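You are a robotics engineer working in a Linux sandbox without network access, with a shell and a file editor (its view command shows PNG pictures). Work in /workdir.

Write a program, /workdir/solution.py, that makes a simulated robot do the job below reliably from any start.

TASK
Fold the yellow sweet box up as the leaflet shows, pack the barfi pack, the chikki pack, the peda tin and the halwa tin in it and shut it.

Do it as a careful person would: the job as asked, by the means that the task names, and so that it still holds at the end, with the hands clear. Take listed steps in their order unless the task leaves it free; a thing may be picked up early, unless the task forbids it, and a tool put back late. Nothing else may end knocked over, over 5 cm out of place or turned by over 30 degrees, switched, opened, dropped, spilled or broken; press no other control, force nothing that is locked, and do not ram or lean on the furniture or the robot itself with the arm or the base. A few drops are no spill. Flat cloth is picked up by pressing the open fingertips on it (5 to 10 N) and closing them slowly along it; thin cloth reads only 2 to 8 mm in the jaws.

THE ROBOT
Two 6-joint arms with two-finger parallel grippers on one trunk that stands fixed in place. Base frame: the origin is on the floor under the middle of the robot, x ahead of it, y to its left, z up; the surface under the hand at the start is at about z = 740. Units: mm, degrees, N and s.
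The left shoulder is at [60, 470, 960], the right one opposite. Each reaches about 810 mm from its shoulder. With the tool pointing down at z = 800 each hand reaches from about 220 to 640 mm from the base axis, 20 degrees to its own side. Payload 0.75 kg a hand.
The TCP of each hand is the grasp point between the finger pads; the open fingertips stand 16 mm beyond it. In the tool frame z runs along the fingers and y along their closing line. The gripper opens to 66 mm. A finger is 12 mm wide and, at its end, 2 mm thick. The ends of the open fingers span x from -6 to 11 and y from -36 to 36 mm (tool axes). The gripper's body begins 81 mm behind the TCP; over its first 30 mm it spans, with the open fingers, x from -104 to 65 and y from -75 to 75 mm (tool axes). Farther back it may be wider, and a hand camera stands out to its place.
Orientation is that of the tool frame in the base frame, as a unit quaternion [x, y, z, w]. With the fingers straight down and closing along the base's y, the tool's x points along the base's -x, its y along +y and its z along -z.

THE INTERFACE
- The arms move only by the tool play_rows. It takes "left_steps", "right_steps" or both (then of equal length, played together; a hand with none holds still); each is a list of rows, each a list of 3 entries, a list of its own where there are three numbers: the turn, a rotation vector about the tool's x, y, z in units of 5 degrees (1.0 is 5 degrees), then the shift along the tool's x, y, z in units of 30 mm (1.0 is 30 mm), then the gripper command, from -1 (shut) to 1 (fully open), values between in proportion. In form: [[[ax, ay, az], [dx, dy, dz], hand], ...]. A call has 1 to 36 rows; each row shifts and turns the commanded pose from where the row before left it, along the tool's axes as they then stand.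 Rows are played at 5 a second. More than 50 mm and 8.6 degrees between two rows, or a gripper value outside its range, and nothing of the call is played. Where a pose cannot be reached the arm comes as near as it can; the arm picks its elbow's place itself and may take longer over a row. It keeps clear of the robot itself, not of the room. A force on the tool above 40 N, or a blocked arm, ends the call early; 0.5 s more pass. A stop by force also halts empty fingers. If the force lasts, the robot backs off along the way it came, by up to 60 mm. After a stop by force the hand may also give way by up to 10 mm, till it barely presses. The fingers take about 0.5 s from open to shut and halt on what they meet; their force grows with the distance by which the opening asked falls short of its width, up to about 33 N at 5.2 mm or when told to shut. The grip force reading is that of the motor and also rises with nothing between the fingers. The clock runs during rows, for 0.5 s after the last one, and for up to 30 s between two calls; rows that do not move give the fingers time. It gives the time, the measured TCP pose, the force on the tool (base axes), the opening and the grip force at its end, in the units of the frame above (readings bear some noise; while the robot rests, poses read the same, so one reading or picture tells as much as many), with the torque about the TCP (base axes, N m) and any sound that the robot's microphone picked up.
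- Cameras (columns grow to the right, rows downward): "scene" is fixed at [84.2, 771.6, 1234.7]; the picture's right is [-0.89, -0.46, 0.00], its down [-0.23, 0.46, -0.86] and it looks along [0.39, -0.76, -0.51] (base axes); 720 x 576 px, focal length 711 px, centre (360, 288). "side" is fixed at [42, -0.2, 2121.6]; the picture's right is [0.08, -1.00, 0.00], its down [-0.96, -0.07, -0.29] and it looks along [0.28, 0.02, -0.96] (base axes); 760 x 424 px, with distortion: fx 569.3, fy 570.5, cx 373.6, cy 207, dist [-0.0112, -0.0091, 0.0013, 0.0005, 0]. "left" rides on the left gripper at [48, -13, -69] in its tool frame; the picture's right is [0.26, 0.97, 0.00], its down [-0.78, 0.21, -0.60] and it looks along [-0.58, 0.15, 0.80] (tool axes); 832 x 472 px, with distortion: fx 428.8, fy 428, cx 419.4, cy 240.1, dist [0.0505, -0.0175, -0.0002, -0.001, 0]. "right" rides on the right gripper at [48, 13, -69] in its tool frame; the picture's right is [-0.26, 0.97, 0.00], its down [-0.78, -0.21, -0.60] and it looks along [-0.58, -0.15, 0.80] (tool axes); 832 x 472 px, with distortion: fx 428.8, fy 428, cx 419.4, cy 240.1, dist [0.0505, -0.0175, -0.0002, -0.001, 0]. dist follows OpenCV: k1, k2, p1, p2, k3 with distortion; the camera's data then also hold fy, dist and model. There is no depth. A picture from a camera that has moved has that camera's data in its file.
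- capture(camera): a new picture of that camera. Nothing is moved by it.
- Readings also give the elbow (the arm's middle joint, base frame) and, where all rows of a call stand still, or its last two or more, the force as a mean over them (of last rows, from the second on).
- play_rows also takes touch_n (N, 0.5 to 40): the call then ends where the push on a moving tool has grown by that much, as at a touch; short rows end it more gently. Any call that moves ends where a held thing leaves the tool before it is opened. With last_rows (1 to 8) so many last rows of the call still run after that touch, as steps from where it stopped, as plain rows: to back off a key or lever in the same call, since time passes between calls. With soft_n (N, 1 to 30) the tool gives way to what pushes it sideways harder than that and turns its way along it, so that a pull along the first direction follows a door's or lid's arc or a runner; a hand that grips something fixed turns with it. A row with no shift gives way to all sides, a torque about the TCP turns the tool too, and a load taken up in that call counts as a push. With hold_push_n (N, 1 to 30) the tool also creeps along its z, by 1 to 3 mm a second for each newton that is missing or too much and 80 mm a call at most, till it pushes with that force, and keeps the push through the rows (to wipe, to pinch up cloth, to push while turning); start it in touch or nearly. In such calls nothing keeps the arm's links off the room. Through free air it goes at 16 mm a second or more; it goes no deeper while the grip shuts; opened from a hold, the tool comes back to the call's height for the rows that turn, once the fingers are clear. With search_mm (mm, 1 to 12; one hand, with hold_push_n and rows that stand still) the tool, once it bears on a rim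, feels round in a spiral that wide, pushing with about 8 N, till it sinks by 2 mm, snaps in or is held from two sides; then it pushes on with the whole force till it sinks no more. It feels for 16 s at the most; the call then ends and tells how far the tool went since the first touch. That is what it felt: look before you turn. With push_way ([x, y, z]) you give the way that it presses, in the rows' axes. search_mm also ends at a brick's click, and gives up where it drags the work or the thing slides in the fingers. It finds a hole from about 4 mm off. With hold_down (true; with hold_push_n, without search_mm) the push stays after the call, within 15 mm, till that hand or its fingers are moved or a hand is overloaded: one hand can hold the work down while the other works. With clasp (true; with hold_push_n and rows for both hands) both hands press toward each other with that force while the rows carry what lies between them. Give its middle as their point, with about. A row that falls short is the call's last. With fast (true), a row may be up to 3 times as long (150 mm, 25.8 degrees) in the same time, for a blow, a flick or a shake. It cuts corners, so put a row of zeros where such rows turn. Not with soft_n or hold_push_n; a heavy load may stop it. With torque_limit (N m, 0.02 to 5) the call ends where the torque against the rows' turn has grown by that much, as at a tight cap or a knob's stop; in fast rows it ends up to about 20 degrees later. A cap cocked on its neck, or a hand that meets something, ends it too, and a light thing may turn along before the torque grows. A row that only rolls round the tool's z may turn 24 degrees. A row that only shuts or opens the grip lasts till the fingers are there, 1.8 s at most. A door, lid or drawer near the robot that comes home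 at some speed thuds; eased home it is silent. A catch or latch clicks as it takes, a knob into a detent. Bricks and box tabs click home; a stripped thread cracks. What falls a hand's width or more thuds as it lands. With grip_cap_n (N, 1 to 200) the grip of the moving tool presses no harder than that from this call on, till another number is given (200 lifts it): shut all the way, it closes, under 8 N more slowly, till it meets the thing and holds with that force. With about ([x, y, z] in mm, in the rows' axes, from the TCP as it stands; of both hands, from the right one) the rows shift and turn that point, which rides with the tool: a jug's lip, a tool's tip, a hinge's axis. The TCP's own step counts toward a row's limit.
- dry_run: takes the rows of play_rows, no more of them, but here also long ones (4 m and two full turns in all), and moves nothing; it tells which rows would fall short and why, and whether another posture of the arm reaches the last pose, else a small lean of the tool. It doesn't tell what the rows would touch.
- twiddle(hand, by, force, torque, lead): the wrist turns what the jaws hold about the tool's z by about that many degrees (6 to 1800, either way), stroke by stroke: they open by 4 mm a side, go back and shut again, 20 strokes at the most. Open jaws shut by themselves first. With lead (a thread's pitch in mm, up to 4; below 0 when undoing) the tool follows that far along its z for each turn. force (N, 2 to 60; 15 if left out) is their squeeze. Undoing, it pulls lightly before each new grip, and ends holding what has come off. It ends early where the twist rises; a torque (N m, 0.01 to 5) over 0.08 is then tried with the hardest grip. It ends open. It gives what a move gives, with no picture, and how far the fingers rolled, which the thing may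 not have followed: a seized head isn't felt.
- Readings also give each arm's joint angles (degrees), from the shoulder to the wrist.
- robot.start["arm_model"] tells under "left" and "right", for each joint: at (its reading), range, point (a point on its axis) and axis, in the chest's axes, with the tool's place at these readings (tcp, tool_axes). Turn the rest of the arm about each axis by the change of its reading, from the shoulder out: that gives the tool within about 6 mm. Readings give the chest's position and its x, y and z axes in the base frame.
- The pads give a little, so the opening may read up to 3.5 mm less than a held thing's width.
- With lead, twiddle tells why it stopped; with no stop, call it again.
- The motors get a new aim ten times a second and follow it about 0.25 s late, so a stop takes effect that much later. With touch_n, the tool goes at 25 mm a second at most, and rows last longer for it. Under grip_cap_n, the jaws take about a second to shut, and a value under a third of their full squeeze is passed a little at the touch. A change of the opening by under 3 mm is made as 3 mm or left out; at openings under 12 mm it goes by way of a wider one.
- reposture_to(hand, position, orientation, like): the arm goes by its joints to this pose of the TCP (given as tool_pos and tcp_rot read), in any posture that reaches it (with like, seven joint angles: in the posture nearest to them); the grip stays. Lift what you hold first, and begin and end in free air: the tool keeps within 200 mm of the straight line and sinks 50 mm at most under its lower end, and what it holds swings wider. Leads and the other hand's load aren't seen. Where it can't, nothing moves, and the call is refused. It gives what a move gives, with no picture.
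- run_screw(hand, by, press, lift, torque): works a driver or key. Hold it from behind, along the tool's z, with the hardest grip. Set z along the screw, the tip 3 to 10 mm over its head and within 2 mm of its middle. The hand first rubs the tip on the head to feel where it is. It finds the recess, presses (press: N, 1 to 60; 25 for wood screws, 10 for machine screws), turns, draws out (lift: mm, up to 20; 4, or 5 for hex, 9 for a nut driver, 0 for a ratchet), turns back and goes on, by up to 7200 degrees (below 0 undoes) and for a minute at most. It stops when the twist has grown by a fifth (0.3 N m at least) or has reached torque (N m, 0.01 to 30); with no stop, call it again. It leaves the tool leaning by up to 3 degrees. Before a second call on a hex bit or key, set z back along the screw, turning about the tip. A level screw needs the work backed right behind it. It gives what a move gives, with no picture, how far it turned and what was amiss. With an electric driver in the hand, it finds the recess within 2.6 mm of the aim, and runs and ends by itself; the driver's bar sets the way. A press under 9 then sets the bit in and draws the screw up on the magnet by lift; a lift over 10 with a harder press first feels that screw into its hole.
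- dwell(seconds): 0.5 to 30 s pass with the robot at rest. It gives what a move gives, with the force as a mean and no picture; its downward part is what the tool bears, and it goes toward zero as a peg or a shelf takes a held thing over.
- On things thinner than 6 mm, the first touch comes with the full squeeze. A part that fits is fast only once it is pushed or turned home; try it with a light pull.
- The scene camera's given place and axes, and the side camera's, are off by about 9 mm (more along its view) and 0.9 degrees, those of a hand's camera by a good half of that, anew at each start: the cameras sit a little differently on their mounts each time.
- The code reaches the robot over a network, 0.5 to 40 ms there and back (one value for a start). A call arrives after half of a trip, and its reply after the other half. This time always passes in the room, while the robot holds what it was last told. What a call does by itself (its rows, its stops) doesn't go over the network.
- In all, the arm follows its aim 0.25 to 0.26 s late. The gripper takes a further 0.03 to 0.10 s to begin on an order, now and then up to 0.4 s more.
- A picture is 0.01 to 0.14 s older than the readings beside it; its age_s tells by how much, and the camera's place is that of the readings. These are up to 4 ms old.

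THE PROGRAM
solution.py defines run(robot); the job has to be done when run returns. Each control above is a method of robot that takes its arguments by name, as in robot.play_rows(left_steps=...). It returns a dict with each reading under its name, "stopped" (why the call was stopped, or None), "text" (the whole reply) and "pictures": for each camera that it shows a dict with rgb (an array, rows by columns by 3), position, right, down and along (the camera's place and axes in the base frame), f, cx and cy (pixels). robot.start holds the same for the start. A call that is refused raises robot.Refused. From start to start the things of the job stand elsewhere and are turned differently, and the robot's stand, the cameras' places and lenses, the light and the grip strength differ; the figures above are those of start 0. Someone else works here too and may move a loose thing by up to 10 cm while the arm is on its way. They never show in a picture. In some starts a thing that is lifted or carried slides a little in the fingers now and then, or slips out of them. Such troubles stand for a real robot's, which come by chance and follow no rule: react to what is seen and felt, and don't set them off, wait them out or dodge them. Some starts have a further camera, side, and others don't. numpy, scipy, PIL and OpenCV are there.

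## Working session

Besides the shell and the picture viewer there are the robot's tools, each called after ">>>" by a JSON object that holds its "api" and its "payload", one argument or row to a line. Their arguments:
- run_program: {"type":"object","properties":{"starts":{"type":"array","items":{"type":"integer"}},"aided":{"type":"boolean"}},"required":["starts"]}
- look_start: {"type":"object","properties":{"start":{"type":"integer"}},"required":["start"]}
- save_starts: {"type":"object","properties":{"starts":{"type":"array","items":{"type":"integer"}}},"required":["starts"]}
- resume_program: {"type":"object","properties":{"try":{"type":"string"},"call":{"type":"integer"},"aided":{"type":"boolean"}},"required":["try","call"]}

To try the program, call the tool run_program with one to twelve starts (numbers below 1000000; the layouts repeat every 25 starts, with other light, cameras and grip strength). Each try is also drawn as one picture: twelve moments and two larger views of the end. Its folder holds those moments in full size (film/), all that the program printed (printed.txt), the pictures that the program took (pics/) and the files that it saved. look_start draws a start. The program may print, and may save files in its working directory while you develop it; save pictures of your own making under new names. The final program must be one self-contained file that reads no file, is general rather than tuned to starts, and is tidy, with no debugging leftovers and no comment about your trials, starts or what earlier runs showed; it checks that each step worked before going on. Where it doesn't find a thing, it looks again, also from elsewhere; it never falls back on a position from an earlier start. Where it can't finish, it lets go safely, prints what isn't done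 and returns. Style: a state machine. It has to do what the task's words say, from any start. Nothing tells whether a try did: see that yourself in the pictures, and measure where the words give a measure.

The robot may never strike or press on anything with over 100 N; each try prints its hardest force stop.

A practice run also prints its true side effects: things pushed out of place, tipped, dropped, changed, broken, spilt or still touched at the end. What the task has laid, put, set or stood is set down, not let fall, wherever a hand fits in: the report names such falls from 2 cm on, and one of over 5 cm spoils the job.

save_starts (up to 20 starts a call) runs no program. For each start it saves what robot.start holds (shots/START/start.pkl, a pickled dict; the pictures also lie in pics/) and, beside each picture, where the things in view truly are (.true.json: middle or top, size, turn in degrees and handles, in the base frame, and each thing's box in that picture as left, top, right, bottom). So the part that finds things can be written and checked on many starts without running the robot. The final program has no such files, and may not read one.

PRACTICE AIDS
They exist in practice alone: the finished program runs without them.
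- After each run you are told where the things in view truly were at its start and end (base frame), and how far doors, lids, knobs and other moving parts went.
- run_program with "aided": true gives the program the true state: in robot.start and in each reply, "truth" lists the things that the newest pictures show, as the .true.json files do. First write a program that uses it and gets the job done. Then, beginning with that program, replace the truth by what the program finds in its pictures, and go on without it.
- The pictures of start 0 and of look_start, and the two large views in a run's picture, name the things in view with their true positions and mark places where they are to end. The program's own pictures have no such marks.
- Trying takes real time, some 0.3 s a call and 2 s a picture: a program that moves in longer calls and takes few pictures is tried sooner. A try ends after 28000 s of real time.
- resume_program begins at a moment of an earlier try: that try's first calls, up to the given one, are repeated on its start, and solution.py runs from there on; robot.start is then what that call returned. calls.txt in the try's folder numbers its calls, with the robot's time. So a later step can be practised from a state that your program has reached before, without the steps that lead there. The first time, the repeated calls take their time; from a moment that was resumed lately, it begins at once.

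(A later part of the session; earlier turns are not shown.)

```bash
cd /workdir; cat src/g_hands.py
```

```text
# ---------------------------------------------------------------- handwork

SIDE_ANGLE = 87.0       # the sides are left leaning out a little: the front wall's top cannot pass sides that lean in


class Crease:
    """A crease that lies on the table, and the hand's spots for turning the flap beyond it."""

    def __init__(self, frame, point, out, length):
        self.frame, self.length = frame, length
        self.point, self.out = np.array([*point, 0.0]), np.array([*out, 0.0])
        self.slant, self.facing = 0, 0

    def poses(self, slants):
        """Slants along the crease, with either facing that closes the fingers across it."""
        return [(slant, facing) for slant in slants for facing in ((270, 90) if self.out[0] else (180, 0))]

    def posed(self, pose):
        self.slant, self.facing = pose
        return self

    def tool(self, lean):
        frame = self.frame
        slant = (0, self.slant) if self.out[0] else (self.slant, 0)
        return rot(frame.axes @ np.cross(UP, self.out) * frame.lid_side * lean) @ frame.tool(*slant, self.facing)

    def along(self, angle):
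        return cos(angle) * self.out + sin(angle) * UP

    def pinch(self, turn, span, opening, height, force=0.0, inwards=0.0):
        """The inner fingertip on the card short of the crease, the outer one 'span' from it, turned up about it."""
        inner = self.point - (62 - self.length) * self.out + height * UP
        return Spot(self.frame.place(inner + span / 2 * self.along(turn)), self.tool(-turn), opening,
                    self.frame.axes @ (-force * UP - inwards * self.out))

    def behind(self, angle, radius, lean, opening=66.0, press=0.0, drive=0.0, deeper=0.0):
        """The outer fingertip behind the flap at that angle, pressing towards the crease and driving it on."""
        frame, tool = self.frame, self.tool(lean)
        radial, normal = self.along(angle), self.along(angle + 90)
        finger = frame.place(self.point + 1.5 * UP + radius * radial - 1.5 * normal) + deeper * tool[:, 2]
        across = tool[:, 1] * np.sign(tool[:, 1] @ frame.axes @ self.out)
        return Spot(finger - opening / 2 * across, tool, opening, frame.axes @ (drive * normal - press * radial))

    def before(self, angle, gap, height):
        """The inner fingertip at that height, and that far short of the edge of the flap standing at that angle."""
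        return Spot(self.frame.place(self.point + (self.length * cos(angle) - gap + 25) * self.out + height * UP), self.tool(0), 50)


class Hands:
    """What the two hands do to the box. 'front' is the hand on the front wall's side, 'back' the other."""

    def __init__(self, rig, frame):
        self.rig, self.frame, self.angles = rig, frame, dict.fromkeys(CREASES, 0.0)
        self.front, self.back = ("right", "left") if frame.lid_side > 0 else ("left", "right")

    def end(self, hand):
        return 1 if hand == self.back else -1

    def surface(self):
        return surface(self.frame, self.angles)

    def headroom(self):
        """The height at which the fingertips pass over the box."""
        return max(85.0, self.surface()[:, 2].max() - TABLE + 30)

    def approach(self, hand, spot):
        """Over the box to above the spot, and down to it."""
        rig, height = self.rig, self.headroom()
        rig.rise([hand], height)
        rig.travel({hand: spot.but(UP * max(0.0, TABLE + height - spot.tip[2]), push=(0, 0, 0))})
        if spot.tip[2] < TABLE + height:
            rig.go(hand, spot, free=True)

    def let_go(self, hand):
        """From wherever the hand has stopped: stop pushing, open the fingers and draw back along them."""
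        spot = self.rig.actual(hand)
        wide = min(66.0, spot.opening + (45 if spot.opening > 2 else 0))
        if spot.tip[2] < TABLE + self.headroom():
            self.rig.go(hand, spot, spot.but(4 * UP, wide), spot.but(8 * UP, wide), spot.but(45 * UP - 25 * spot.tool[:, 2], wide),
                        step=12, grip_cap_n=200)
            self.rig.rise([hand], self.headroom())

    def part(self):
        """Take the hands up over the box, and apart if they are close."""
        rig = self.rig
        rig.rise(HANDS, self.headroom() + 15)
        if rig.aimed("left").distance(rig.aimed("right").points()) < 40:
            rig.move({hand: [rig.aimed(hand).but((0, -70 * SIGN[hand], 0))] for hand in HANDS})

    def hold(self, hand, x, y, leans=(28, 34, 22, 40), slant=0):
        """Press the card down on the table with the shut fingers, leaning out of the other hand's way."""
        rig, end = self.rig, self.end(hand)
        poses = [(slant, end * lean, facing) for lean in leans for facing in (180 + 90 * end, 180 - 90 * end)]
        pose = rig.choose(hand, lambda pose: [self.frame.spot((x, y, z), pose) for z in (3, 85)], poses, [])
        self.approach(hand, self.frame.spot((x, y, 13), pose))
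        rig.go(hand, self.frame.spot((x, y, 3), pose), self.frame.spot((x, y, 3), pose, push=(0, 0, -15)), step=5)

    def drag(self, goal):
        """Slide the blank to the goal with the fingertips of both hands."""
        rig, start = self.rig, self.frame
        holds = {self.back: ((0, 190), (0, 12, 90)), self.front: ((0, -20), (0, -15, 270))}

        def spot(frame, hand, height, push=(0, 0, 0)):
            return frame.spot((*holds[hand][0], height), holds[hand][1]).but(push=push)

        rig.rise(HANDS, self.headroom())
        rig.travel({hand: spot(start, hand, self.headroom()) for hand in HANDS})
        rig.move({hand: [spot(start, hand, 13)] for hand in HANDS}, free=True)
        rig.move({hand: [spot(start, hand, 3), spot(start, hand, 3, -10 * UP)] for hand in HANDS}, 5)
        paths = {}
        for hand in HANDS:
            height = rig.actual(hand).tip[2] - TABLE
            way = spot(goal, hand, 0).tip - spot(start, hand, 0).tip
            push = 8 * way / max(np.linalg.norm(way), 3.0) - 10 * UP
            paths[hand] = [spot(start.towards(goal, part), hand, height, push) for part in (0, 0.25, 0.5, 0.75, 1)]
        rig.move(paths, 8)
        rig.move({hand: [rig.actual(hand).but(UP * z, opening=0) for z in (0, 15, 85)] for hand in HANDS}, 15)

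    def slide(self, goal):
        """Take the box by its finished front wall and slide it to the goal."""
        rig, hand, start = self.rig, self.front, self.frame

        def spot(frame, pose, z, opening):
            return frame.spot((0, -68.2, z), pose, opening)

        pose = rig.choose(hand, lambda pose: [spot(frame, pose, z, 40) for frame in (start, goal) for z in (32, 85)],
                          [(lean, 0, facing) for lean in (0, -10, -20) for facing in (180, 0)])
        self.approach(hand, spot(start, pose, 32, 40))
        rig.go(hand, spot(start, pose, 32, 0), spot(start, pose, 32, 0), grip_cap_n=12)
        rig.go(hand, spot(goal, pose, 32, 0), step=10)
        rig.go(hand, spot(goal, pose, 32, 40), spot(goal, pose, 32, 40), spot(goal, pose, 85, 40), grip_cap_n=200)

    def prise(self, hand, crease, tilt):
        """Raise a flat flap: with one fingertip on the card, catch the flap's edge with the other and turn the hand."""
        rig, arm, length = self.rig, self.rig.arms[hand], crease.length
        inside, top, force = 62 - length, 45.0, 17.0
        crease.posed(rig.choose(hand, lambda pose: [crease.posed(pose).pinch(turn, 66, 66, 3) for turn in (-6, 8, 20, 32, top)],
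                                crease.poses((0, -5, 5, -10, 10, -15, 15, -20, 20))))
        self.approach(hand, crease.pinch(-tilt, 66, 66, 14))
        rig.go(hand, crease.pinch(-tilt, 66, 66, 3), crease.pinch(-tilt, 66, 66, 3, force), step=5)
        height = rig.actual(hand).tip[2] - TABLE + 1.5
        rig.go(hand, crease.pinch(-tilt, 66, length + 4, height, force, 4), grip_cap_n=10)
        inside = np.clip(arm.width + 2 - length, 5, inside)
        steps, q = [], arm.aim
        for turn in (-1, 2, 6, 10, 16, 22, 29, 36, 43):
            span = inside * cos(turn) + np.sqrt(length ** 2 - (inside * sin(turn)) ** 2)
            spot = crease.pinch(turn, span, length + (4 if turn < 0 else -4), height, force, np.interp(turn, (10, 36), (4, 0)))
            q = arm.joints_for(spot.tip, spot.tool, q)
            steps.append((q, spot.opening, spot.push))
        rig.play({hand: steps})
        rig.go(hand, crease.pinch(turn, 66, 66, height, 6), crease.pinch(turn, 66, 66, height + 2),
               crease.pinch(turn, 66, 66, height + 12), crease.pinch(turn / 2, 66, 66, height + 35),
               crease.pinch(0, 66, 66, height + 70), grip_cap_n=200)

    def push_up(self, hand, crease, angle, slants, radius):
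        """Get a finger behind a flap that stands at that angle, and push it upright."""
        rig, length = self.rig, crease.length
        depth = min(length * sin(angle) - 1, 22)
        crease.posed(rig.choose(hand, lambda pose: [crease.posed(pose).behind(min(angle, 45), length + 8, 8, deeper=depth),
                                                    crease.behind(90, radius, 5, 40), crease.behind(135, radius, 15, 40)],
                                crease.poses(slants)))
        if angle > 45:
            self.approach(hand, crease.behind(angle - 14, length, 8, deeper=14))
            rig.go(hand, crease.behind(max(70, angle), radius, 5, 50, drive=2), step=8)
            return
        self.approach(hand, crease.behind(angle, length + 9, 8, deeper=depth - 7))
        rig.go(hand, crease.behind(angle, length + 8, 8, deeper=depth).but(push=-2 * UP), step=8)
        rig.go(hand, crease.behind(angle, length, 8, press=6, deeper=depth),
               crease.behind(angle + 10, length, 8, press=6, drive=2, deeper=depth),
               crease.behind(max(40, angle + 12), length, 8, press=6, drive=4, deeper=depth + 2),
               crease.behind(max(55, angle + 14), length, 8, press=3, drive=4, deeper=depth + 4),
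               crease.behind(max(70, angle + 16), radius, 5, 50, drive=4), step=8)

    def fold(self, hand, crease, angle, to, slants, seconds, drive):
        """Push a flap over to the angle 'to' and keep it there, so that the crease sets."""
        rig, radius = self.rig, crease.length - 14
        self.push_up(hand, crease, angle, slants, radius)
        rig.go(hand, *[crease.behind(a, radius, 5 if a < 130 else 15, 40 if a < 140 else 20, drive=4 if a < 130 else drive)
                       for a in (*np.arange(95, to, 20), to)], step=8)
        rig.wait(seconds)
        away = crease.behind(0.45 * to, radius + 8, 8, 48)
        rig.go(hand, *[crease.behind(a, radius + 2, 12, 30) for a in np.arange(to - 25, 100, -25)],
               crease.behind(0.5 * to + 10, radius + 4, 8, 48), away, away.but(45 * UP), step=12)

    def ease(self, hand, crease, angle):
        """With the inner finger, push an upright flap back out to that angle if it leans in further."""
        poses = [(crease.slant, crease.facing)] * bool(crease.slant) + crease.poses((10, 15, 20, 25))
        crease.posed(self.rig.choose(hand, lambda pose: [crease.posed(pose).before(angle, 22, 85), crease.before(angle, 0, 26)], poses))
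        self.approach(hand, crease.before(angle, 22, 26))
        self.rig.go(hand, *[crease.before(angle, 0, 26)] * 3, crease.before(angle, 18, 26), crease.before(angle, 18, 60), step=6)

    def brace(self, hand, side, then):
        """Take a side by its faces and keep the box down, the side leaning out; returns the spot that sets it to the angle 'then'."""
        rig, end = self.rig, self.end(hand)

        def spot(pose, x, z, opening, force=0):
            return self.frame.spot((side * x, end * (12 + 0.5 * z), z), pose, opening, (0, 0, -force))

        poses = [(side * 9, end * lean, facing) for lean in (28, 34, 40, 46, 22) for facing in (180 + 90 * end, 180 - 90 * end)]
        pose = rig.choose(hand, lambda pose: [spot(pose, 93, 85, 56), spot(pose, 88, 26, 56)], poses, [])
        self.approach(hand, spot(pose, 93, 70, 56))
        rig.go(hand, spot(pose, 86, 26, 56), spot(pose, 83, 26, 0), spot(pose, 83, 26, 0), spot(pose, 86, 26, 0, 12), step=12)
        return spot((side * (90 - then), *pose[1:]), 81.6 + 26 * cos(then), 26, 0, 4)

    def unbrace(self, hand, spot):
        self.rig.go(hand, spot)
        self.rig.wait(3)
        spot = spot.but(push=(0, 0, 0))
        self.rig.go(hand, spot, spot.but(opening=50), spot.but(-70 * spot.tool[:, 2], 50))

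    def fold_ear(self, side, end):
        """Brace the side, sweep its ear round and pinch it flat against the side."""
        rig = self.rig
        hand = self.back if end > 0 else self.front

        def spot(pose, x, y, opening, z=26):
            return self.frame.spot((side * (x + opening / 2), end * y, z), pose, opening)

        upright = self.brace(other(hand), side, SIDE_ANGLE)
        poses = [(lean_x, end * lean_y, facing) for lean_y in (10, 16, 22, 28, 34) for lean_x in (0, -side * 8) for facing in (270, 90)]
        pose = rig.choose(hand, lambda pose: [spot(pose, 132, 74, 0), spot(pose, 108, 108, 0), spot(pose, 42, 60, 64),
                                              spot(pose, 77, 36, 12)], poses)
        self.approach(hand, spot(pose, 132, 74, 0))
        rig.go(hand, spot(pose, 122, 91, 0), spot(pose, 105, 102, 0), spot(pose, 80, 107, 24), spot(pose, 58, 100, 48), spot(pose, 44, 82, 62),
               spot(pose, 42, 60, 64), spot(pose, 46, 38, 58), spot(pose, 66, 36, 32), spot(pose, 77, 36, 12), step=8)
        rig.go(hand, spot(pose, 52, 42, 56), spot(pose, 44, 50, 64), spot(pose, 44, 50, 64, 80), spot(pose, 10, 100, 64, 95), step=12)
        self.unbrace(other(hand), upright)

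    def roll(self):
        """With one finger, push the front wall up and the inner wall over the ears, while the other finger keeps the front
        wall upright; then pinch both walls together. Pushed near its crease, the inner wall would fold the wall's top instead."""
        rig, hand = self.rig, self.front
        # The inner fingertip's y and z, the lean, the opening, and the push along y and z.
        rolling = [(-190, 4, 36, 0, 0, -2), (-176, 3, 36, 0, 4, -1), (-163, 26, 36, 0, 3.5, 1), (-140, 55, 40, 20, 4, 0),
                   (-118, 64, 44, 46, 4, -2), (-97, 72, 47, 58, 3.5, -2), (-77, 76, 48, 60, 3, -2), (-60, 76, 49, 48, 3, -2),
                   (-39, 79, 46, 50, 3, -2), (-35, 66, 33, 45, 2, -4), (-38, 52, 20, 37, 2, -5), (-44, 42, 8, 29, 2, -6),
                   (-49, 35, 0, 25, 2, -6), (-50, 28, 0, 34, 0, -5), (-50, 22, 0, 34, 0, -3)]
        pinching = [(-56, 19, 0, 22, 0, -1), (-62, 18, 0, 12, 0, 0), (-68, 18, 0, 0, 0, 0)]
        rocking = [(-68, 19, lean, 0, 0, 0) for lean in (0, 6, 12, 12, 6, 0, 0)]       # lifts tabs that drag on the base

        def path(slant, way):
            return [self.frame.spot((28, y - opening / 2 * cos(lean), z - opening / 2 * sin(lean)), (slant, -lean, 180), opening, (0, *push))
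                    for y, z, lean, opening, *push in way]

        self.hold(self.back, 0, 50, (34, 28))
        slant = rig.choose(hand, lambda slant: path(slant, rolling + rocking), (6, 0, 12))
        self.approach(hand, path(slant, rolling)[0].but(8 * UP, push=(0, 0, 0)))
        rig.go(hand, *path(slant, rolling), step=6)
        rig.go(hand, *path(slant, pinching), step=7, grip_cap_n=9)
        if not 5 < rig.arms[hand].width < 30:
            raise Stopped("the fingers do not hold the two walls")
        rig.go(hand, *path(slant, rocking), grip_cap_n=200)

    def seat(self):
        """Press on the wall's top with the back hand till the tabs click, while the front hand keeps them over their slots."""
        rig, frame, hand, grip = self.rig, self.frame, self.back, self.rig.actual(self.front)
        y = frame.local(grip.tip)[1] + 3

        def spot(pose, z, force=0, aside=0):
            return frame.spot((-58, y + aside, z), pose, 0, (0, 0, -force))

        poses = [(-lean_x, lean_y, facing) for lean_x in (15, 22, 28) for lean_y in (15, 25, 32) for facing in (270, 90, 225, 45)]
        pose = rig.choose(hand, lambda pose: [spot(pose, 55), spot(pose, 85)], poses)
        rig.rise([hand], 75)
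        rig.travel({hand: spot(pose, 78, aside=50)})
        for gap in (9.6, 9.0, 10.2):
            rig.go(self.front, *[grip.but(opening=gap)] * 7, grip_cap_n=200)
            rig.go(hand, spot(pose, 72), free=True)
            rig.go(hand, spot(pose, 58), spot(pose, 57, 3), step=5)
            for force, pinch in ((12, False), (20, False), (26, False), (26, True)):
                if pinch:
                    rig.go(self.front, *[grip.but(opening=0)] * 3, grip_cap_n=5)
                rig.go(hand, spot(pose, 56, force), step=6)
                rig.wait(1)
                _, slid, height = frame.local(rig.actual(hand).tip)
                if rig.clicks or height < 47:
                    break
            if rig.clicks:
                rig.move({self.front: [grip.but(opening=20)] * 2, hand: [spot(pose, 56, 26)]})
                rig.wait(2)
            rig.go(hand, spot(pose, 58, aside=slid - y), spot(pose, 76, aside=slid - y))
            if rig.clicks:
                break
            if height < 47:         # the finger has slipped off the wall
                y -= 5 * np.sign(slid - y)
            rig.go(self.front, *[grip.but(opening=0)] * 3, grip_cap_n=200)
        rig.go(hand, spot(pose, 90, aside=80))
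        rig.go(self.front, grip.but(opening=60), grip.but(70 * UP, 60), grip_cap_n=200)

    def raise_lid(self, empty):
        """Hold the box down, take the lid by its near wing and stand it upright with the back wall."""
        rig, frame, hand, wing = self.rig, self.frame, self.back, self.angles["near wing"]
        crease, start = Crease(frame, (-77.1, 185), (-1, 0), 42.5), self.angles["back"]

        def spot(pose, back, opening):
            turn, shift = folded({"back": back, "lid": np.interp(back, (start, 70), (self.angles["lid"], 0))})["lid"]
            return Spot(frame.place(turn @ (crease.point + 1.5 * UP + 17 * crease.along(wing)) + shift),
                        frame.axes @ turn @ frame.axes.T @ crease.posed(pose).tool(90 - wing), opening)

        if empty:
            self.hold(self.front, 30, 1, (28,), 8)
        else:
            self.steady()
        pose = rig.choose(hand, lambda pose: [spot(pose, back, 0) for back in (0, 20, 40, 60, 85)], [(48, 90), (48, 270)])
        first, last = spot(pose, start, 36), spot(pose, 85, 40)
        self.approach(hand, first.but(-55 * first.tool[:, 2]))
        rig.go(hand, first, first.but(opening=0), first.but(opening=0), step=10, grip_cap_n=12)
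        rig.go(hand, *[spot(pose, back, 0) for back in np.linspace(start, 85, 7)[1:]], step=10)
        rig.wait(6)
        away = Spot(last.tip + 50 * UP, spot(pose, 55, 40).tool, 40)
        rig.go(hand, last, last, away, Spot(away.tip + frame.axes @ (0, 130, 0), spot(pose, 20, 40).tool, 40), grip_cap_n=200)

    def on_wall(self, y, z, force=0, lean=48, opening=0):
        """The front hand's spot at the front wall's top."""
        return self.frame.spot((0, y, z), (0, -lean, 180), opening, (0, 0, -force))

    def steady(self):
        """Keep the box in its place with the front hand on the front wall."""
        self.approach(self.front, self.on_wall(-125, 66))
        self.rig.go(self.front, self.on_wall(-66, 62), free=True)
        self.rig.go(self.front, self.on_wall(-61, 55), self.on_wall(-61, 54.5, 10), step=5)

    def swing_lid(self, upright):
        """Take the flap by its faces, stand the back wall and the lid upright if asked, then lay them back, which folds the flap."""
        rig, frame, hand = self.rig, self.frame, self.back
        names, crease = ("back", "lid", "flap"), Crease(frame, (0, 255.6), (0, 1), 42.2)
        start = np.array([self.angles[name] for name in names])
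        taken = start + (0, 0, max(0.0, 48 - start.sum()))
        top, end = ((90, 0, 0), (0, 0, 104)) if upright else (taken, (8, -4, 108))

        def edge(angles):
            turn, shift = folded(dict(zip(names, angles)))["flap"]
            return turn @ (0, 297.8, 1.5) + shift

        def spot(pose, angles, depth=24, gap=0, opening=0, pull=0):
            """The outer fingertip that far beyond the flap's edge and that far behind it, pulling the lid straight."""
            lean = min(42, 90 - sum(angles))
            tip = edge(angles) - depth * crease.along(90 - lean) + (gap - opening / 2) * crease.along(-lean)
            return Spot(frame.place(tip), crease.posed(pose).tool(lean), opening, pull * frame.axes @ crease.along(angles[0]))

        if upright:
            self.hold(self.front, 30, 1, (28,), 8)
        else:
            self.steady()
        low = min(24, (edge(start)[2] - 14) / cos(42))         # a leaning finger that slides on the table digs in
        pose = rig.choose(hand, lambda pose: [spot(pose, start, low, 9, 50), spot(pose, top), spot(pose, end)], crease.poses((0, -10, -16, -22, -28)))
        self.approach(hand, spot(pose, start, low - 10, 10, 50))
        rig.go(hand, spot(pose, start, low, 9, 50), spot(pose, start, low + 8, 0, 50), spot(pose, taken, 24, 2, 50), step=6)
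        rig.go(hand, spot(pose, taken, 24, 2, 25), *[spot(pose, taken)] * 5, grip_cap_n=14)
        if upright:
            rig.go(hand, *[spot(pose, angles, pull=4) for angles in np.linspace(taken, top, 10)[1:]], step=12)
        rig.go(hand, *[spot(pose, angles) for angles in np.linspace(top, end, 10)[1:]], spot(pose, end).but(push=-3 * UP), step=12)
        rig.wait(7 if upright else 4)
        eased = (*end[:2], 80)
        rig.go(hand, spot(pose, eased), spot(pose, eased, 24, 20, 50), spot(pose, eased, -45, 20, 50), step=10, grip_cap_n=200)

    def shut(self):
        """The back hand brings the lid over; the front hand steadies the box, tucks the flap in and presses the lid flush."""
        rig, frame, front, back, on_wall = self.rig, self.frame, self.front, self.back, self.on_wall
        wall, lid, flap = (self.angles[name] for name in ("back", "lid", "flap"))

        def on_lid(wall, lid, radius):
            turn, shift = folded({"back": wall, "lid": lid})["lid"]
            return turn @ (0, 122.6 + radius, 0) + shift, turn[:, 1], turn[:, 2]

        def behind(pose, wall, lid, radius, press, drive, lean=35, opening=66):
            """The foremost finger behind the lid; with a radius beyond its end, hooked that far over it."""
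            point, along, inwards = on_lid(wall, lid, min(radius, 134.5))
            over = max(radius - 134.5, 0)
            tip = point - over * np.array([0, sin(lean), cos(lean)]) + (opening / 2 + 2 + 0.45 * over) * np.array([0, cos(lean), -sin(lean)])
            return frame.spot(tip, (pose[0], lean, pose[1]), opening, press * along + drive * inwards)

        def astride(pose, lid, down=3, forward=2, radius=45):
            """One finger on the lid, the other behind the back wall."""
            top, rear = on_lid(90, lid, radius)[0], np.array([0, 73.1, 36])
            lean = np.degrees(np.arctan2(top[2] - rear[2], rear[1] - top[1]))
            return frame.spot((top + rear) / 2, (pose[0], lean, pose[1]), np.linalg.norm(top - rear), (0, -forward, -down))

        def past_edge(flap, drive=0, off=0):
            """The finger's side against the flap's edge, so that it doesn't push the lid down."""
            turn, shift = folded({"back": 90, "lid": 63, "flap": flap})["flap"]
            return frame.spot(turn @ (0, 297.8, 0) + shift - (0, 1 + off, 10), (0, -28, 180), 0, (0, drive, 0))

        def path(pose):
            """A lid that is creased already would fold further instead of raising the wall, unless pushed near its crease."""
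            if lid < 15:
                way = [(wall + 10, lid + 3, 159.5, -1.5, 1), (max(62, wall + 12), max(6, lid + 4), 149.5, -1, 1.5),
                       (86, max(10, lid + 5), 110, 0, 1.5), (90, 25, 85, 0, 2), (90, 40, 56, 0, 2.5, 42), (90, 48, 48, 0, 3, 46)]
                return [behind(pose, *stage) for stage in [(wall, lid, 159.5, -1, 0)] + way]
            rise = max(0, 75 - wall - lid) / 3
            way = [(wall, lid, 150, 0, 0), (wall + rise, lid + 2 * rise, 134, 0, 0), (wall + rise, lid + 2 * rise, 10, 0, 0, 40, 40),
                   ((wall + 90) / 2, lid, 10, 1, 3, 42, 34), (75, lid, 11, 0, 4, 46, 32), (90, max(lid, 45), 12, 0, 4, 50, 30)]
            return [behind(pose, *stage) for stage in way] + [astride(pose, 55, 1, 3, 18)]

        self.steady()
        pose = rig.choose(back, lambda pose: path(pose) + [astride(pose, 63), astride(pose, 90)],
                          [(lean, facing) for lean in (0, 10, 20, -10) for facing in (180, 0)])
        self.approach(back, path(pose)[0].but(frame.axes @ (0, 14, 0), push=(0, 0, 0)))
        rig.go(back, *path(pose), step=7)
        rig.go(front, on_wall(-66, 60), on_wall(-115, 66), past_edge(flap, 0, 30))
        rig.go(back, astride(pose, 63), step=6)
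        rig.sink(back, 9)
        rig.go(front, past_edge(flap), *[past_edge(angle, 2) for angle in np.linspace(flap, 105, 5)[1:]], step=5)
        rig.move({back: [astride(pose, 71, 6), astride(pose, 80, 7)], front: [on_wall(-51, 59, 0, 30), on_wall(-56, 59, 0, 34)]}, 3)
        if not rig.sink(back, 18):
            raise Stopped("the flap does not go in")
        rig.go(front, on_wall(-80, 63, 0, 34), on_wall(-100, 105, 0, 30), on_wall(-62, 100, 0, 3, 18))
        rig.move({back: [astride(pose, 84, 6)], front: [on_wall(-61, 68, 0, 3, 18)]}, 4)
        rig.move({back: [astride(pose, 88, 4)], front: [on_wall(-60, 54, 14, 3, 18)]}, 3)
        rig.wait(8)
        rig.go(back, astride(pose, 88, 0, 0), astride(pose, 88, 0, 0).but(frame.axes @ (0, 8, 25), 66), step=4)
        rig.go(front, on_wall(-60, 56, 0, 3, 18), on_wall(-75, 90, 0, 3, 18), step=6)
```

```bash
cd /workdir; cat dev/x4.py; cat /tmp/t10.py; cat dev/mk.sh; ls runs/143_start122 | head -80
```

```text
# ================================================================ DEV ONLY
import pickle, sys, os, io, time, traceback
np.set_printoptions(precision=1, suppress=True, linewidth=220)
def mock(): return 'MOCK' in globals()
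say=print
def print(*a):
    if mock() or globals().get('LOUD'): say(*a)
    else:
        t=' '.join(map(str,a))
        if t.startswith(('! T','DONE','until')) or 'stopped' in t or 'reach' in t: say(t[:100])
    if not mock():
        with open('trace.txt','a') as f: say(*a,file=f)
TN={'front':'front wall','top':'wall top','inner':'inner wall','back':'back wall','lid':'lid','flap':'lid flap'}
def truth_name(n,ls):
    if n in TN: return TN[n]
    side,part=n.split(' ',1); return ('right ' if (side=='far')==(ls>0) else 'left ')+part.replace('wing','lid wing')
AB=lambda n:''.join(w[0] for w in n.split()) if ' ' in n else n[:2]
class Proxy:
    def __init__(s,robot): s.r=robot; s.start=robot.start; s.Refused=robot.Refused; s.n=0; s.T={}; s.fresh=set(); s.take(robot.start); s.pics=[]
    def take(s,r):
        for t in r.get('truth',[]):
            n=t['name'].replace('yellow sweet box','').strip() or 'box'; s.T[n]=t; s.fresh.add(n)
    def __getattr__(s,name):
        def call(**k):
            r=getattr(s.r,name)(**k); s.n+=1; s.take(r)
            extra=[l for l in r.get('text','').split('\n') if l and not l.startswith(('left_','right_','time_s','chest','truth','stops so far','left joints','right joints'))] if name!='capture' else []
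            fr=[f.name for f in traceback.extract_stack()[-9:-1] if f.name not in ('play','move','go','run','work','call','note')][-3:]
            if not mock():
                if extra: print(s.n,fr[-1],'>>',' | '.join(e[:110] for e in extra))
                with open('log.txt','a') as f: f.write('%d %s %s %s\n'%(s.n,name[:4],'.'.join(fr),' '.join('%s F%s w%.0f g%.0f'%(h[0],np.round(r[h+'_wrist_force']).astype(int),r[h+'_width'],r[h+'_gripper_force']) for h in HANDS) if name!='capture' else k))
            return r
        return call
_play=Rig.play
def play(s,steps,free=False,**o):
    d=zmin=mg=xmin=lf=bx=1e9
    for i in range(max(len(p) for p in steps.values())):
        T={}
        for h,a in s.arms.items():
            q,op,_=steps[h][min(i,len(steps[h])-1)] if h in steps else (a.aim,a.opening,0)
            T[h]=Spot(*a.tip(q),op); mg=min(mg,joint_room(q))
        for h,g in (HANDS,HANDS[::-1]):
            X=T[h].points(); d=min(d,T[g].distance(X)); zmin=min(zmin,X[48:,2].min()-TABLE); xmin=min(xmin,X[:,0].min())
            if JOB.porter and len(JOB.porter.leaflet): lf=min(lf,T[h].distance(JOB.porter.leaflet))
    if d<6 or zmin<8 or mg<-4.5 or xmin<170 or lf<10: print('  !call %d hands %.0f table %.0f margin %.0f x %.0f leaflet %.0f'%(s.robot.n+1,d,zmin,mg,xmin,lf),*[f.name for f in traceback.extract_stack()[-6:-1] if f.name not in ('move','go')][-3:])
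    try: _play(s,steps,free and not mock(),**o)
    finally:
        if mock():
            for h in steps: s.arms[h].q=s.arms[h].aim.copy(); s.arms[h].width=max(9,s.arms[h].opening)
            s.clicks=2
        else:
            with open('log.txt','a') as f: f.write('      '+' '.join('%s e%s'%(h[0],((s.actual(h).tip-Spot(*s.arms[h].tip(steps[h][-1][0]),0).tip)@(JOB.hands.frame.axes if JOB.hands else np.eye(3))).round(1)) for h in steps)+'\n')
Rig.play=play
def snapshot(job):
    rig=job.rig
    return dict(arms={h:dict(a.__dict__) for h,a in rig.arms.items()},clicks=rig.clicks,eyes={k:v for k,v in job.eyes.__dict__.items() if k!='rig'},
        frame=job.hands and (*job.hands.frame.origin[:2],job.hands.frame.yaw,job.hands.frame.lid_side),angles=job.hands and dict(job.hands.angles),porter=job.porter and job.porter.leaflet,
        sweets=[(w.place,w.yaw,w.packed) for w in job.sweets],tries=dict(job.tries),doubts=dict(job.doubts),fold_to=dict(job.fold_to),locked=job.locked,table_ends=job.table_ends,state=job.state.__name__,n=rig.robot.n,T=rig.robot.T)
def restore(job,d):
    for h in HANDS: job.rig.arms[h].__dict__.update(d['arms'][h])
    job.rig.clicks=d['clicks']; job.eyes.__dict__.update(d['eyes']); job.rig.robot.n=d['n']; job.rig.robot.T=dict(d['T'],**job.rig.robot.T)
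    if d['frame']: job.hands=Hands(job.rig,Frame(*d['frame'])); job.hands.angles=d['angles']; job.last_seen=dict(d['angles'])
    if d['porter'] is not None: job.porter=Porter(job.hands,job.eyes,job.sweets,d['porter'])
    for w,x in zip(job.sweets,d['sweets']): w.place,w.yaw,w.packed=x
    job.tries=Counter(d['tries']); job.doubts=d['doubts']; job.fold_to=d['fold_to']; job.locked=d.get('locked',()); job.table_ends=d.get('table_ends',{-1:350,1:350}); job.state=getattr(job,d['state'])
def true_frame(T,ls):
    b=T['box']; return Frame(b['centre'][0],b['centre'][1],b['yaw'] if ls>0 else wrap(b['yaw']+180),ls)
class Done(Exception): pass
class Dev(Job):
    shown={}
    def __setattr__(s,k,v):
        s.__dict__[k]=v
        if k=='state' and v and 'locked' in s.__dict__ and not mock():
            pickle.dump(snapshot(s),open('st%03d.pkl'%s.rig.robot.n,'wb'))
            if v.__name__!=s.shown.get('state'): s.shown['state']=v.__name__; print(s.rig.robot.n,'==',v.__name__,'t=%.0f'%s.rig.reply['time_s'])
        if k=='state' and v and v.__name__==globals().get('UNTIL'): raise Done
    def fit(s,views):
        h=s.hands; before=dict(frame=(*h.frame.origin[:2],h.frame.yaw,h.frame.lid_side),angles=dict(h.angles),doubts=dict(s.doubts),last_seen=dict(s.last_seen),locked=s.locked)
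        fit=Job.fit(s,views); f,a=fit.box(); R=s.rig.robot; T=R.T; out=[]
        pickle.dump(dict(before,views=[v.raw for v in views],T=T,fresh=R.fresh),open('look%03d.pkl'%R.n,'wb'))
        for n in CREASES:
            t=T.get(truth_name(n,f.lid_side),{}).get('now') if truth_name(n,f.lid_side) in R.fresh else None
            if abs(a[n]-s.shown.get(n,0))>3 or (t is not None and abs(a[n]-t)>3 and abs(a[n]-t-s.shown.get(n+'e',0))>2):
                s.shown[n]=a[n]; out.append('%s=%.0f'%(AB(n),a[n])+('' if t is None else '(%.0f)'%t)); s.shown[n+'e']=0 if t is None else a[n]-t
        e=''
        if 'box' in T: g=true_frame(T,f.lid_side); e='e%.1f,%.1f,%.1f'%(*(f.origin-g.origin)[:2],f.yaw-g.yaw)+(' tilt%d'%T['box']['tilt'] if T['box']['tilt'] else '')
        print(R.n,'look %.2f [%.0f %.0f %.0f]'%(fit.agreement,*f.origin[:2],f.yaw),e,*out); R.fresh=set()
        if globals().get('STRICT',1) and (fit.agreement<0.5 or T.get('box',{}).get('tilt',0)>8): raise Done
        return fit
    def recover(s,n):
        Job.recover(s,n); s.state=s.state
    def peer(s,sweet,place,distance):
        F=Job.peer(s,sweet,place,distance); t=s.rig.robot.T.get(sweet.name)
        pickle.dump(dict(view=LAST[0],name=sweet.name,T=s.rig.robot.T),open('peer%03d.pkl'%s.rig.robot.n,'wb'))
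        print(s.rig.robot.n,'peer',sweet.name[:5],place.round(),*['%.1f:%s'%(m,x.round()) for m,x in F[:2]],*(['e',F[0][1][:2]-t['centre'][:2],'' if sweet.round else round(wrap(2*(F[0][1][2]-t['yaw']))/2),'z',t['centre'][2]-740,'t',t['tilt']] if F and t else []))
        return F
_st=Porter.offset
def still(s,hand,sweet):
    F=sweet.finds(s.eyes.take(hand)); pickle.dump(dict(view=LAST[0],name=sweet.name,T=s.rig.robot.T),open('peer%03d.pkl'%s.rig.robot.n,'wb'))
    print(s.rig.robot.n,'above',sweet.name[:5],*['%.1f:%s %.0f'%(m,x[:2]-sweet.place,wrap(2*(x[2]-sweet.yaw))/2) for m,x in F[:2]]); return _st(s,hand,sweet)
Porter.offset=still
_init=Stopped.__init__
def sinit(s,*a):
    _init(s,*a)
    if not a[0].startswith(('stopped','a pose')): print(JOB.rig.robot.n,'stopped:',a[0])
Stopped.__init__=sinit
LAST=[None]
_view=Eyes.view
def view(s,name,picture,doubt):
    v=_view(s,name,picture,doubt); p=dict(picture,rgb=cv2.imencode('.png',picture['rgb'])[1]); v.raw=LAST[0]=(p,v.position,v.axes,doubt,np.packbits(v.hidden)); return v
Eyes.view=view
class Mocked(Job):
    def fit(s,views):
        class F:
            agreement=1
            def box(_): return s.hands.frame,s.hands.angles
        s.rig.clicks=1; return F()
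    def peer(s,sweet,place,distance):
        sweet.finds=lambda *a:[(0,np.r_[sweet.place,sweet.yaw])]; return Job.peer(s,sweet,place,distance)
    def find_blank(s):
        s.stand_aside(HANDS); T=s.rig.robot.T; s.hands=Hands(s.rig,true_frame(T,1 if abs(T['box']['yaw'])<90 else -1)); s.eyes.take=lambda *a:None
        for w in s.sweets: w.place,w.yaw=np.array(T[w.name]['centre'][:2]),T[w.name]['yaw']
        for h in HANDS:
            for spot in s.eyes.survey(h,s.hands.frame,14): s.rig.travel({h:spot})
            s.stand_aside([h])
        p=s.rig.robot.start['pictures']['scene']; s.porter=Porter(s.hands,s.eyes,s.sweets,find_leaflet(View(p,np.array(p['position'],float),camera_axes(p),(1,1)))); s.porter.holds=lambda *a:True; s.porter.offset=lambda *a:np.zeros(3); s.porter.release=lambda w,spot,r=s.porter.release:(setattr(s.rig.arms[w.held_by],'width',w.width),r(w,spot))
        return s.view_sweets
    def put_by(s,w): a=w.place; Job.put_by(s,w); print('pick put_by',s.state.__name__,w.name,a,w.place,'intr',s.intrusions(w,[a,w.place]))
def run(robot):
    global JOB
    if 'RESUME' in globals() and not mock(): Eyes.__init__=lambda s,rig:setattr(s,'rig',rig)
    JOB=job=(Mocked if mock() else Dev)(Proxy(robot))
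    if 'RESUME' in globals() and not mock(): restore(job,min((pickle.load(open(f if f[0]=='/' else '/workdir/runs/%s/st%03d.pkl'%(f.split(':')[0],int(f.split(':')[1])),'rb')) for f in RESUME.split()),key=lambda d:sum(np.abs(d['arms'][h]['q']-job.rig.arms[h].q).sum() for h in HANDS)))
    if 'prepare' in globals(): prepare(job)
    try: job.work(); print('DONE',job.rig.robot.n,'t=%.0f'%job.rig.reply['time_s'],{k:v for k,v in job.tries.items() if v>1})
    except Done: print('until',job.rig.robot.n)
    except Trouble as t: print('! TROUBLE',t); job.withdraw()
def tr(job,*names,cams=('scene','left','right')):
    R=job.rig.robot; R.fresh=set(); N=[truth_name(n,job.hands.frame.lid_side) for n in names]
    for cam in cams:
        R.capture(camera=cam)
        if all(n in R.fresh for n in N): break
    return ' '.join('%s=%.0f%s'%(AB(a),R.T[n]['now'],'' if n in R.fresh else '?') for a,n in zip(names,N))
def once(job,f):
    def exp():
        try: f()
        except Stopped as e: say('STOP',str(e)[:80])
    job.state=exp
import sys,os; sys.path.insert(0,'/workdir/dev'); from mock import *
os.chdir('/tmp'); G={}; exec(open('/workdir/solution.py').read().split("\nRESUME=")[0],G); G['MOCK']=True
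globals().update({k:v for k,v in G.items() if k not in('__name__','mock')})
def load(f):
    job=G['JOB']=Mocked(Proxy(Mock(4,G))); restore(job,pickle.load(open('/workdir/runs/%s/st%03d.pkl'%(f.split(':')[0],int(f.split(':')[1])),'rb'))); return job
#!/bin/sh
# mk.sh "python lines to append"  -> dev build
cd /workdir && (cat src/*.py dev/x4.py; printf '%s\n' "$1") > solution.py && python3 -m py_compile solution.py
calls.txt
film
film.png
log.txt
look083.pkl
look093.pkl
look107.pkl
look121.pkl
look135.pkl
look157.pkl
look173.pkl
look188.pkl
look203.pkl
look219.pkl
look251.pkl
look261.pkl
look275.pkl
look292.pkl
look306.pkl
look320.pkl
look351.pkl
look361.pkl
look375.pkl
look399.pkl
look420.pkl
peer070.pkl
peer072.pkl
peer074.pkl
peer077.pkl
peer378.pkl
peer383.pkl
peer402.pkl
peer407.pkl
peer422.pkl
peer424.pkl
peer426.pkl
peer431.pkl
peer433.pkl
peer435.pkl
peer438.pkl
peer441.pkl
peer443.pkl
peer446.pkl
peer448.pkl
peer450.pkl
peer453.pkl
peer455.pkl
peer457.pkl
peer459.pkl
peer461.pkl
peer463.pkl
peer465.pkl
peer468.pkl
peer470.pkl
peer473.pkl
peer475.pkl
peer477.pkl
peer479.pkl
peer481.pkl
peer483.pkl
peer485.pkl
peer487.pkl
pics
printed.txt
solution.py
st004.pkl
st067.pkl
st068.pkl
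st083.pkl
st093.pkl
st107.pkl
st121.pkl
st135.pkl
st157.pkl
st173.pkl
st188.pkl
st203.pkl
st219.pkl
st251.pkl
st261.pkl
```

```bash
cd /workdir; grep -v '!call' runs/143_start122/trace.txt | sed -n '/^351/,/^421/p' | cut -c1-260; echo; awk '$1>=376 && $1<=412 {print; getline n; if (n ~ /^ /) print n; else print n}' runs/143_start122/log.txt | cut -c1-170 | head -70; sed -n 1,174p src/b_arm.py | sed -n 1,75p
```

```text
351 look 0.94 [400 59 2] e-2.0,-0.8,-0.2 fw=93(93) nbe=89(85) nw=92(92)
351 == raise_lid t=903
361 look 0.93 [371 -16 0] e-1.7,-0.4,0.2 to=90(84) in=90(95) fbe=81(89)
375 look 0.98 [371 -16 -0] e-1.5,-0.0,-0.4 ba=30(33) fbe=79(89) nbe=95(85)
375 == pack t=972
378 peer barfi [ 353. -370.] 0.4:[ 353. -370.  134.] e [0.2 0.1] 0 z 11.0 t 0
383 above barfi 2.1:[-0.9  1.7] 0
387 carry >> stopped in row 9 (right hand): the held thing left the tool; the commanded pose is now the measured one
399 look 0.98 [371 -0 -0] e-1.9,0.9,-0.2 fbe=76(89) nbe=73(85)
402 peer barfi [ 364. -286.] 0.3:[ 350. -301.  130.] e [0. 1.] 0 z 11.0 t 0
407 above barfi 2.8:[ 0.2 -1.6] -1
420 look 0.79 [434 324 4] e-4.6,-3.8,-0.2 tilt10 ba=4(30) li=15(-1) fl=115(60) fs=90(89) fbe=87(88) nbe=88(85)
422 peer barfi [406.  16.] 8.6:[404.  15.  -3.] e [-2.3 -3.4] -2 z 11.0 t 0
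424 peer barfi [404.  15.] 7.5:[399.   9. 133.] e [-6.9 -9.2] -46 z 11.0 t 0
426 peer barfi [399.   9.] 7.7:[403.  15.  -3.] e [-2.9 -2.6] -2 z 11.0 t 0
431 peer barfi [405.  17.] 7.7:[399.   8. 134.] e [ -6.9 -10.2] -45 z 11.0 t 0
433 peer barfi [399.   8.] 6.8:[403.  13.  -2.] e [-2.9 -5.3] -1 z 11.0 t 0
435 peer barfi [403.  13.] 7.8:[403.  15. 177.] e [-2.6 -3.1] -2 z 11.0 t 0
438 peer barfi [434. 324.]
441 peer barfi [340. 360.]
443 peer barfi [520. 360.]
446 peer barfi [680. 360.]
448 peer barfi [ 340. -360.]
450 peer barfi [ 520. -360.] 4.1:[405.  19.  -1.] e [-1.2  1.4] 0 z 11.0 t 0
453 peer barfi [405.  19.] 7.7:[398.   8. 133.] e [-7.8 -9.6] -46 z 11.0 t 0
455 peer barfi [398.   8.] 7.4:[404.  15.  -3.] e [-2.5 -3.3] -2 z 11.0 t 0
457 peer barfi [ 680. -360.]
459 peer barfi [340. 150.] 10.7:[390.   9. 104.] e [-15.8  -9.5] -75 z 11.0 t 0
461 peer barfi [390.   9.] 7.0:[403.  14.  -4.] e [-2.6 -4.1] -3 z 11.0 t 0
463 peer barfi [403.  14.] 8.0:[404.  15.  -3.] e [-2.3 -3. ] -2 z 11.0 t 0
465 peer barfi [520. 150.]
468 peer barfi [680. 150.]
470 peer barfi [ 340. -150.] 3.0:[404.  16.  -1.] e [-1.7 -2.4] 0 z 11.0 t 0
473 peer barfi [404.  16.] 8.3:[403.  15.  -3.] e [-2.7 -3.1] -2 z 11.0 t 0
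475 peer barfi [403.  15.] 8.4:[404.  15.  -2.] e [-2.3 -2.6] -1 z 11.0 t 0
477 peer barfi [ 520. -150.] 0.5:[405.  18. 179.] e [-1.2 -0.2] 0 z 11.0 t 0
479 peer barfi [405.  18.] 8.6:[404.  15.  -3.] e [-2.1 -3.2] -2 z 11.0 t 0
481 peer barfi [404.  15.] 8.4:[404.  15.  -2.] e [-1.9 -2.9] -1 z 11.0 t 0
483 peer barfi [ 680. -150.] 5.4:[412.  26.  93.] e [6.4 7.9] -86 z 11.0 t 0
485 peer barfi [412.  26.] 8.5:[399.  11. 124.] e [-6.9 -7.5] -55 z 11.0 t 0
487 peer barfi [399.  11.] 7.4:[403.  14.  -3.] e [-2.5 -3.8] -2 z 11.0 t 0
! TROUBLE could not find the barfi pack

376 play peer.approach.travel l F[ 5 -2 -4] w66 g0 r F[1 1 3] w66 g0
      r e[ 0.8 -1.7 -2.6]
377 play peer.peer.approach l F[ 5 -3 -4] w66 g0 r F[-3  2  4] w66 g0
      r e[-0.2  1.2  0.3]
378 capt peer.peer.take {'camera': 'right'}
379 play pack.stand_aside.travel l F[ 2  0 -5] w66 g0 r F[-2  1  2] w66 g0
380 play carry.approach.rise l F[ 2 -1 -4] w66 g0 r F[ 0  1 -5] w66 g0
      r e[1.2 0.8 2.9]
381 play carry.approach.travel l F[ 2 -1 -3] w66 g0 r F[ 2  1 -2] w66 g0
      r e[ 2.1 -1.1  4.7]
382 play pack.carry.approach l F[ 2 -1 -2] w66 g0 r F[0 0 3] w66 g0
      r e[ 0.1 -1.1 -0.6]
383 capt carry.still.take {'camera': 'right'}
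384 capt still.offset.take {'camera': 'right'}
385 play pack.carry l F[ 1 -1 -3] w66 g0 r F[1 1 3] w66 g0
      r e[ 0.7 -0.3  0.9]
386 play pack.carry l F[ 2 -2 -1] w66 g0 r F[-1 -1  3] w44 g9
      r e[ 0.1 -0.5 -0.2]
387 play pack.carry l F[ 1 -1  2] w66 g0 r F[ 0  0 -1] w26 g0
      r e[-40.1 285.6  70.6]
388 play withdraw.set_down.release l F[0 0 0] w66 g0 r F[0 0 2] w34 g0
      r e[-1.1  1.6 -1.4]
389 play withdraw.stand_aside.travel l F[1 0 3] w66 g0 r F[0 1 4] w34 g0
      l e[-0.2  0.1 -4.1]
390 repo withdraw.stand_aside.travel l F[2 0 2] w66 g0 r F[0 0 3] w34 g0
391 play recover.withdraw.let_go l F[1 0 2] w66 g0 r F[ 0  0 -4] w66 g0
392 play withdraw.let_go.rise l F[ 1 -1  2] w66 g0 r F[ 2  1 -4] w66 g0
      r e[-0.1  2.1 -0.5]
393 play withdraw.stand_aside.rise l F[1 1 1] w66 g0 r F[ 0  0 -4] w66 g0
      r e[ 1.4  1.1 -1.5]
394 play withdraw.stand_aside.travel l F[0 0 1] w66 g0 r F[ 2  1 -4] w66 g0
      r e[ 0.7  2.4 -0.3]
395 repo withdraw.stand_aside.travel l F[1 1 1] w66 g0 r F[ 0  0 -4] w66 g0
396 play recover.look.travel l F[1 1 3] w66 g0 r F[ 0 -2  3] w66 g0
397 capt recover.look.take {'camera': 'left'}
398 capt recover.look.take {'camera': 'right'}
399 capt recover.look.take {'camera': 'scene'}
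400 play peer.approach.travel l F[1 1 3] w66 g0 r F[ 3 -1 -3] w66 g0
401 play peer.peer.approach l F[0 0 3] w66 g0 r F[-3  0  3] w66 g0
      r e[ 1.5  1.1 -1.8]
402 capt peer.peer.take {'camera': 'right'}
403 play pack.stand_aside.travel l F[ 1 -1 -5] w66 g0 r F[-1  0  3] w66 g0
404 play carry.approach.rise l F[ 2 -1 -4] w66 g0 r F[ 0 -1 -5] w66 g0
      r e[ 0.2 -0.2  2. ]
405 play carry.approach.travel l F[ 2  0 -2] w66 g0 r F[-4 -3  0] w66 g0
      r e[ 1.2 -1.3  1.5]
406 play pack.carry.approach l F[ 3  0 -3] w66 g0 r F[0 0 4] w66 g0
      r e[-2.1  0.   1.5]
407 capt carry.still.take {'camera': 'right'}
408 capt still.offset.take {'camera': 'right'}
409 play pack.carry l F[ 2  0 -2] w66 g0 r F[2 1 3] w66 g0
      r e[-0.4 -1.1  1.9]
410 play pack.carry l F[ 3 -1 -1] w66 g0 r F[3 1 7] w44 g10
      r e[ 0.3 -0.5  0.9]
411 play pack.carry l F[ 2  0 -1] w66 g0 r F[ -8 -12   0] w44 g10
      r e[-1.   0.7  6.2]
412 play pack.carry l F[ 2 -1  0] w66 g0 r F[-1 -2  3] w44 g10
      r e[-0.7 -0.5  3.1]

# ---------------------------------------------------------------- arms

UPPER, FORE, TO_TCP, TO_TIP = 305.94, 300.0, 199.7, 215.7
STIFFNESS = np.array([130.0, 250.0, 230.0, 35.0, 80.0, 15.0])       # N m per radian
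# An arm's errors: joint offsets (6), camera shift (3) and turn (3), sag per N m (4), shoulder shift (3) and tilt (2).
ARM_DOUBT = np.repeat([3.0, 5.0, 0.5, 0.2, 2.0, 0.4], [6, 3, 3, 4, 3, 2])

# The hand as boxes (low and high corner) in tool axes, from the point between the fingertips.
HAND_BOXES = np.array([[(-30, -75, -122), (24, 75, -92)],           # rail
                       [(20, -28, -102), (66, 28, -74)],            # camera
                       [(-104, -28, -156), (-30, 28, -104)],        # housing
                       [(-33, -33, -245), (33, 33, -122)]], float)  # motor and wrist
# A finger's sections: distance from its end, half width, inner and outer face.
FINGER = np.array([(0, 6, 0, 2), (20, 12, 2, 11), (40, 18, 3.5, 21), (55, 25, 5, 26), (70, 30, 6, 29), (92, 24, 8, 29)], float)


def finger_points(opening, side, sections=FINGER):
    return np.array([(x * half, side * (opening / 2 + y), -back) for back, half, inner, outer in sections
                     for x in (-1, 1) for y in (inner, outer)])


def hand_points(opening):
    """Points spread over the hand's outside, in tool axes."""
    points = [finger_points(opening, -1), finger_points(opening, 1)]
    for low, high in HAND_BOXES:
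        grid = [np.linspace(a, b, int((b - a) / 30) + 2) for a, b in zip(low, high)]
        points.append(np.stack(np.meshgrid(*grid), -1).reshape(-1, 3))
    return np.vstack(points)


def distance_to_hand(points, tip, tool, opening):
    """Distance of each point from a hand at that pose; 0 or less inside it."""
    p = (points - tip) @ tool
    middle, half = HAND_BOXES.mean(1), (HAND_BOXES[:, 1] - HAND_BOXES[:, 0]) / 2
    gaps = np.abs(p[:, None] - middle) - half
    body = (np.linalg.norm(np.maximum(gaps, 0), axis=2) + np.minimum(gaps.max(2), 0)).min(1)
    back, across = -p[:, 2], np.abs(p[:, 1]) - opening / 2
    width, inner, outer = (np.interp(back, FINGER[:, 0], FINGER[:, k]) for k in (1, 2, 3))
    gaps = np.c_[np.abs(p[:, 0]) - width, np.maximum(inner - across, across - outer), np.maximum(-back, back - 92)]
    return np.minimum(body, np.linalg.norm(np.maximum(gaps, 0), axis=1) + np.minimum(gaps.max(1), 0))


def shoulder(hand):
    return np.array([60.0, -470.0 * SIGN[hand], 960.0])


def forward(hand, q):
    """Wrist point, tool axes, elbow point and joint axes at the joint angles q."""
    s = SIGN[hand]
    waist = rot_z(s * q[0])
    elbow = shoulder(hand) + waist @ rot_y(q[1]) @ [60.0, 0, 300.0]
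    fore = waist @ rot_y(q[1] + q[2])
    rolled = fore @ rot_z(s * q[3])
    tool = rolled @ rot_y(q[4]) @ rot_z(s * q[5])
    axes = np.array([[0, 0, s], waist[:, 1], waist[:, 1], s * fore[:, 2], rolled[:, 1], s * tool[:, 2]])
    return elbow + FORE * fore[:, 2], tool, elbow, axes


def inverse(hand, wrist, tool, near=None):
    """Joint angles for a wrist point and tool axes; a point too far off is pulled into reach."""
    s = SIGN[hand]
    d = wrist - shoulder(hand)
    length = np.linalg.norm(d)
    bearing, slope = np.degrees(np.arctan2(d[1], d[0])), np.degrees(np.arccos(d[2] / length))
    length = np.clip(length, 60.0, UPPER + FORE - 4)
    upper = slope - np.degrees(np.arccos((UPPER ** 2 + length ** 2 - FORE ** 2) / (2 * UPPER * length)))
    fore = slope + np.degrees(np.arccos((FORE ** 2 + length ** 2 - UPPER ** 2) / (2 * FORE * length)))
    w = (rot_z(bearing) @ rot_y(fore)).T @ tool
    q = np.array([s * bearing, upper - 11.31, fore - upper + 11.31,
                  s * np.degrees(np.arctan2(w[1, 2], w[0, 2])),
                  np.degrees(np.arccos(np.clip(w[2, 2], -1, 1))),
                  s * np.degrees(np.arctan2(w[2, 1], -w[2, 0]))])
    if near is not None:
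        other = np.r_[q[:3], wrap(q[3] + 180), -q[4], wrap(q[5] + 180)]
```

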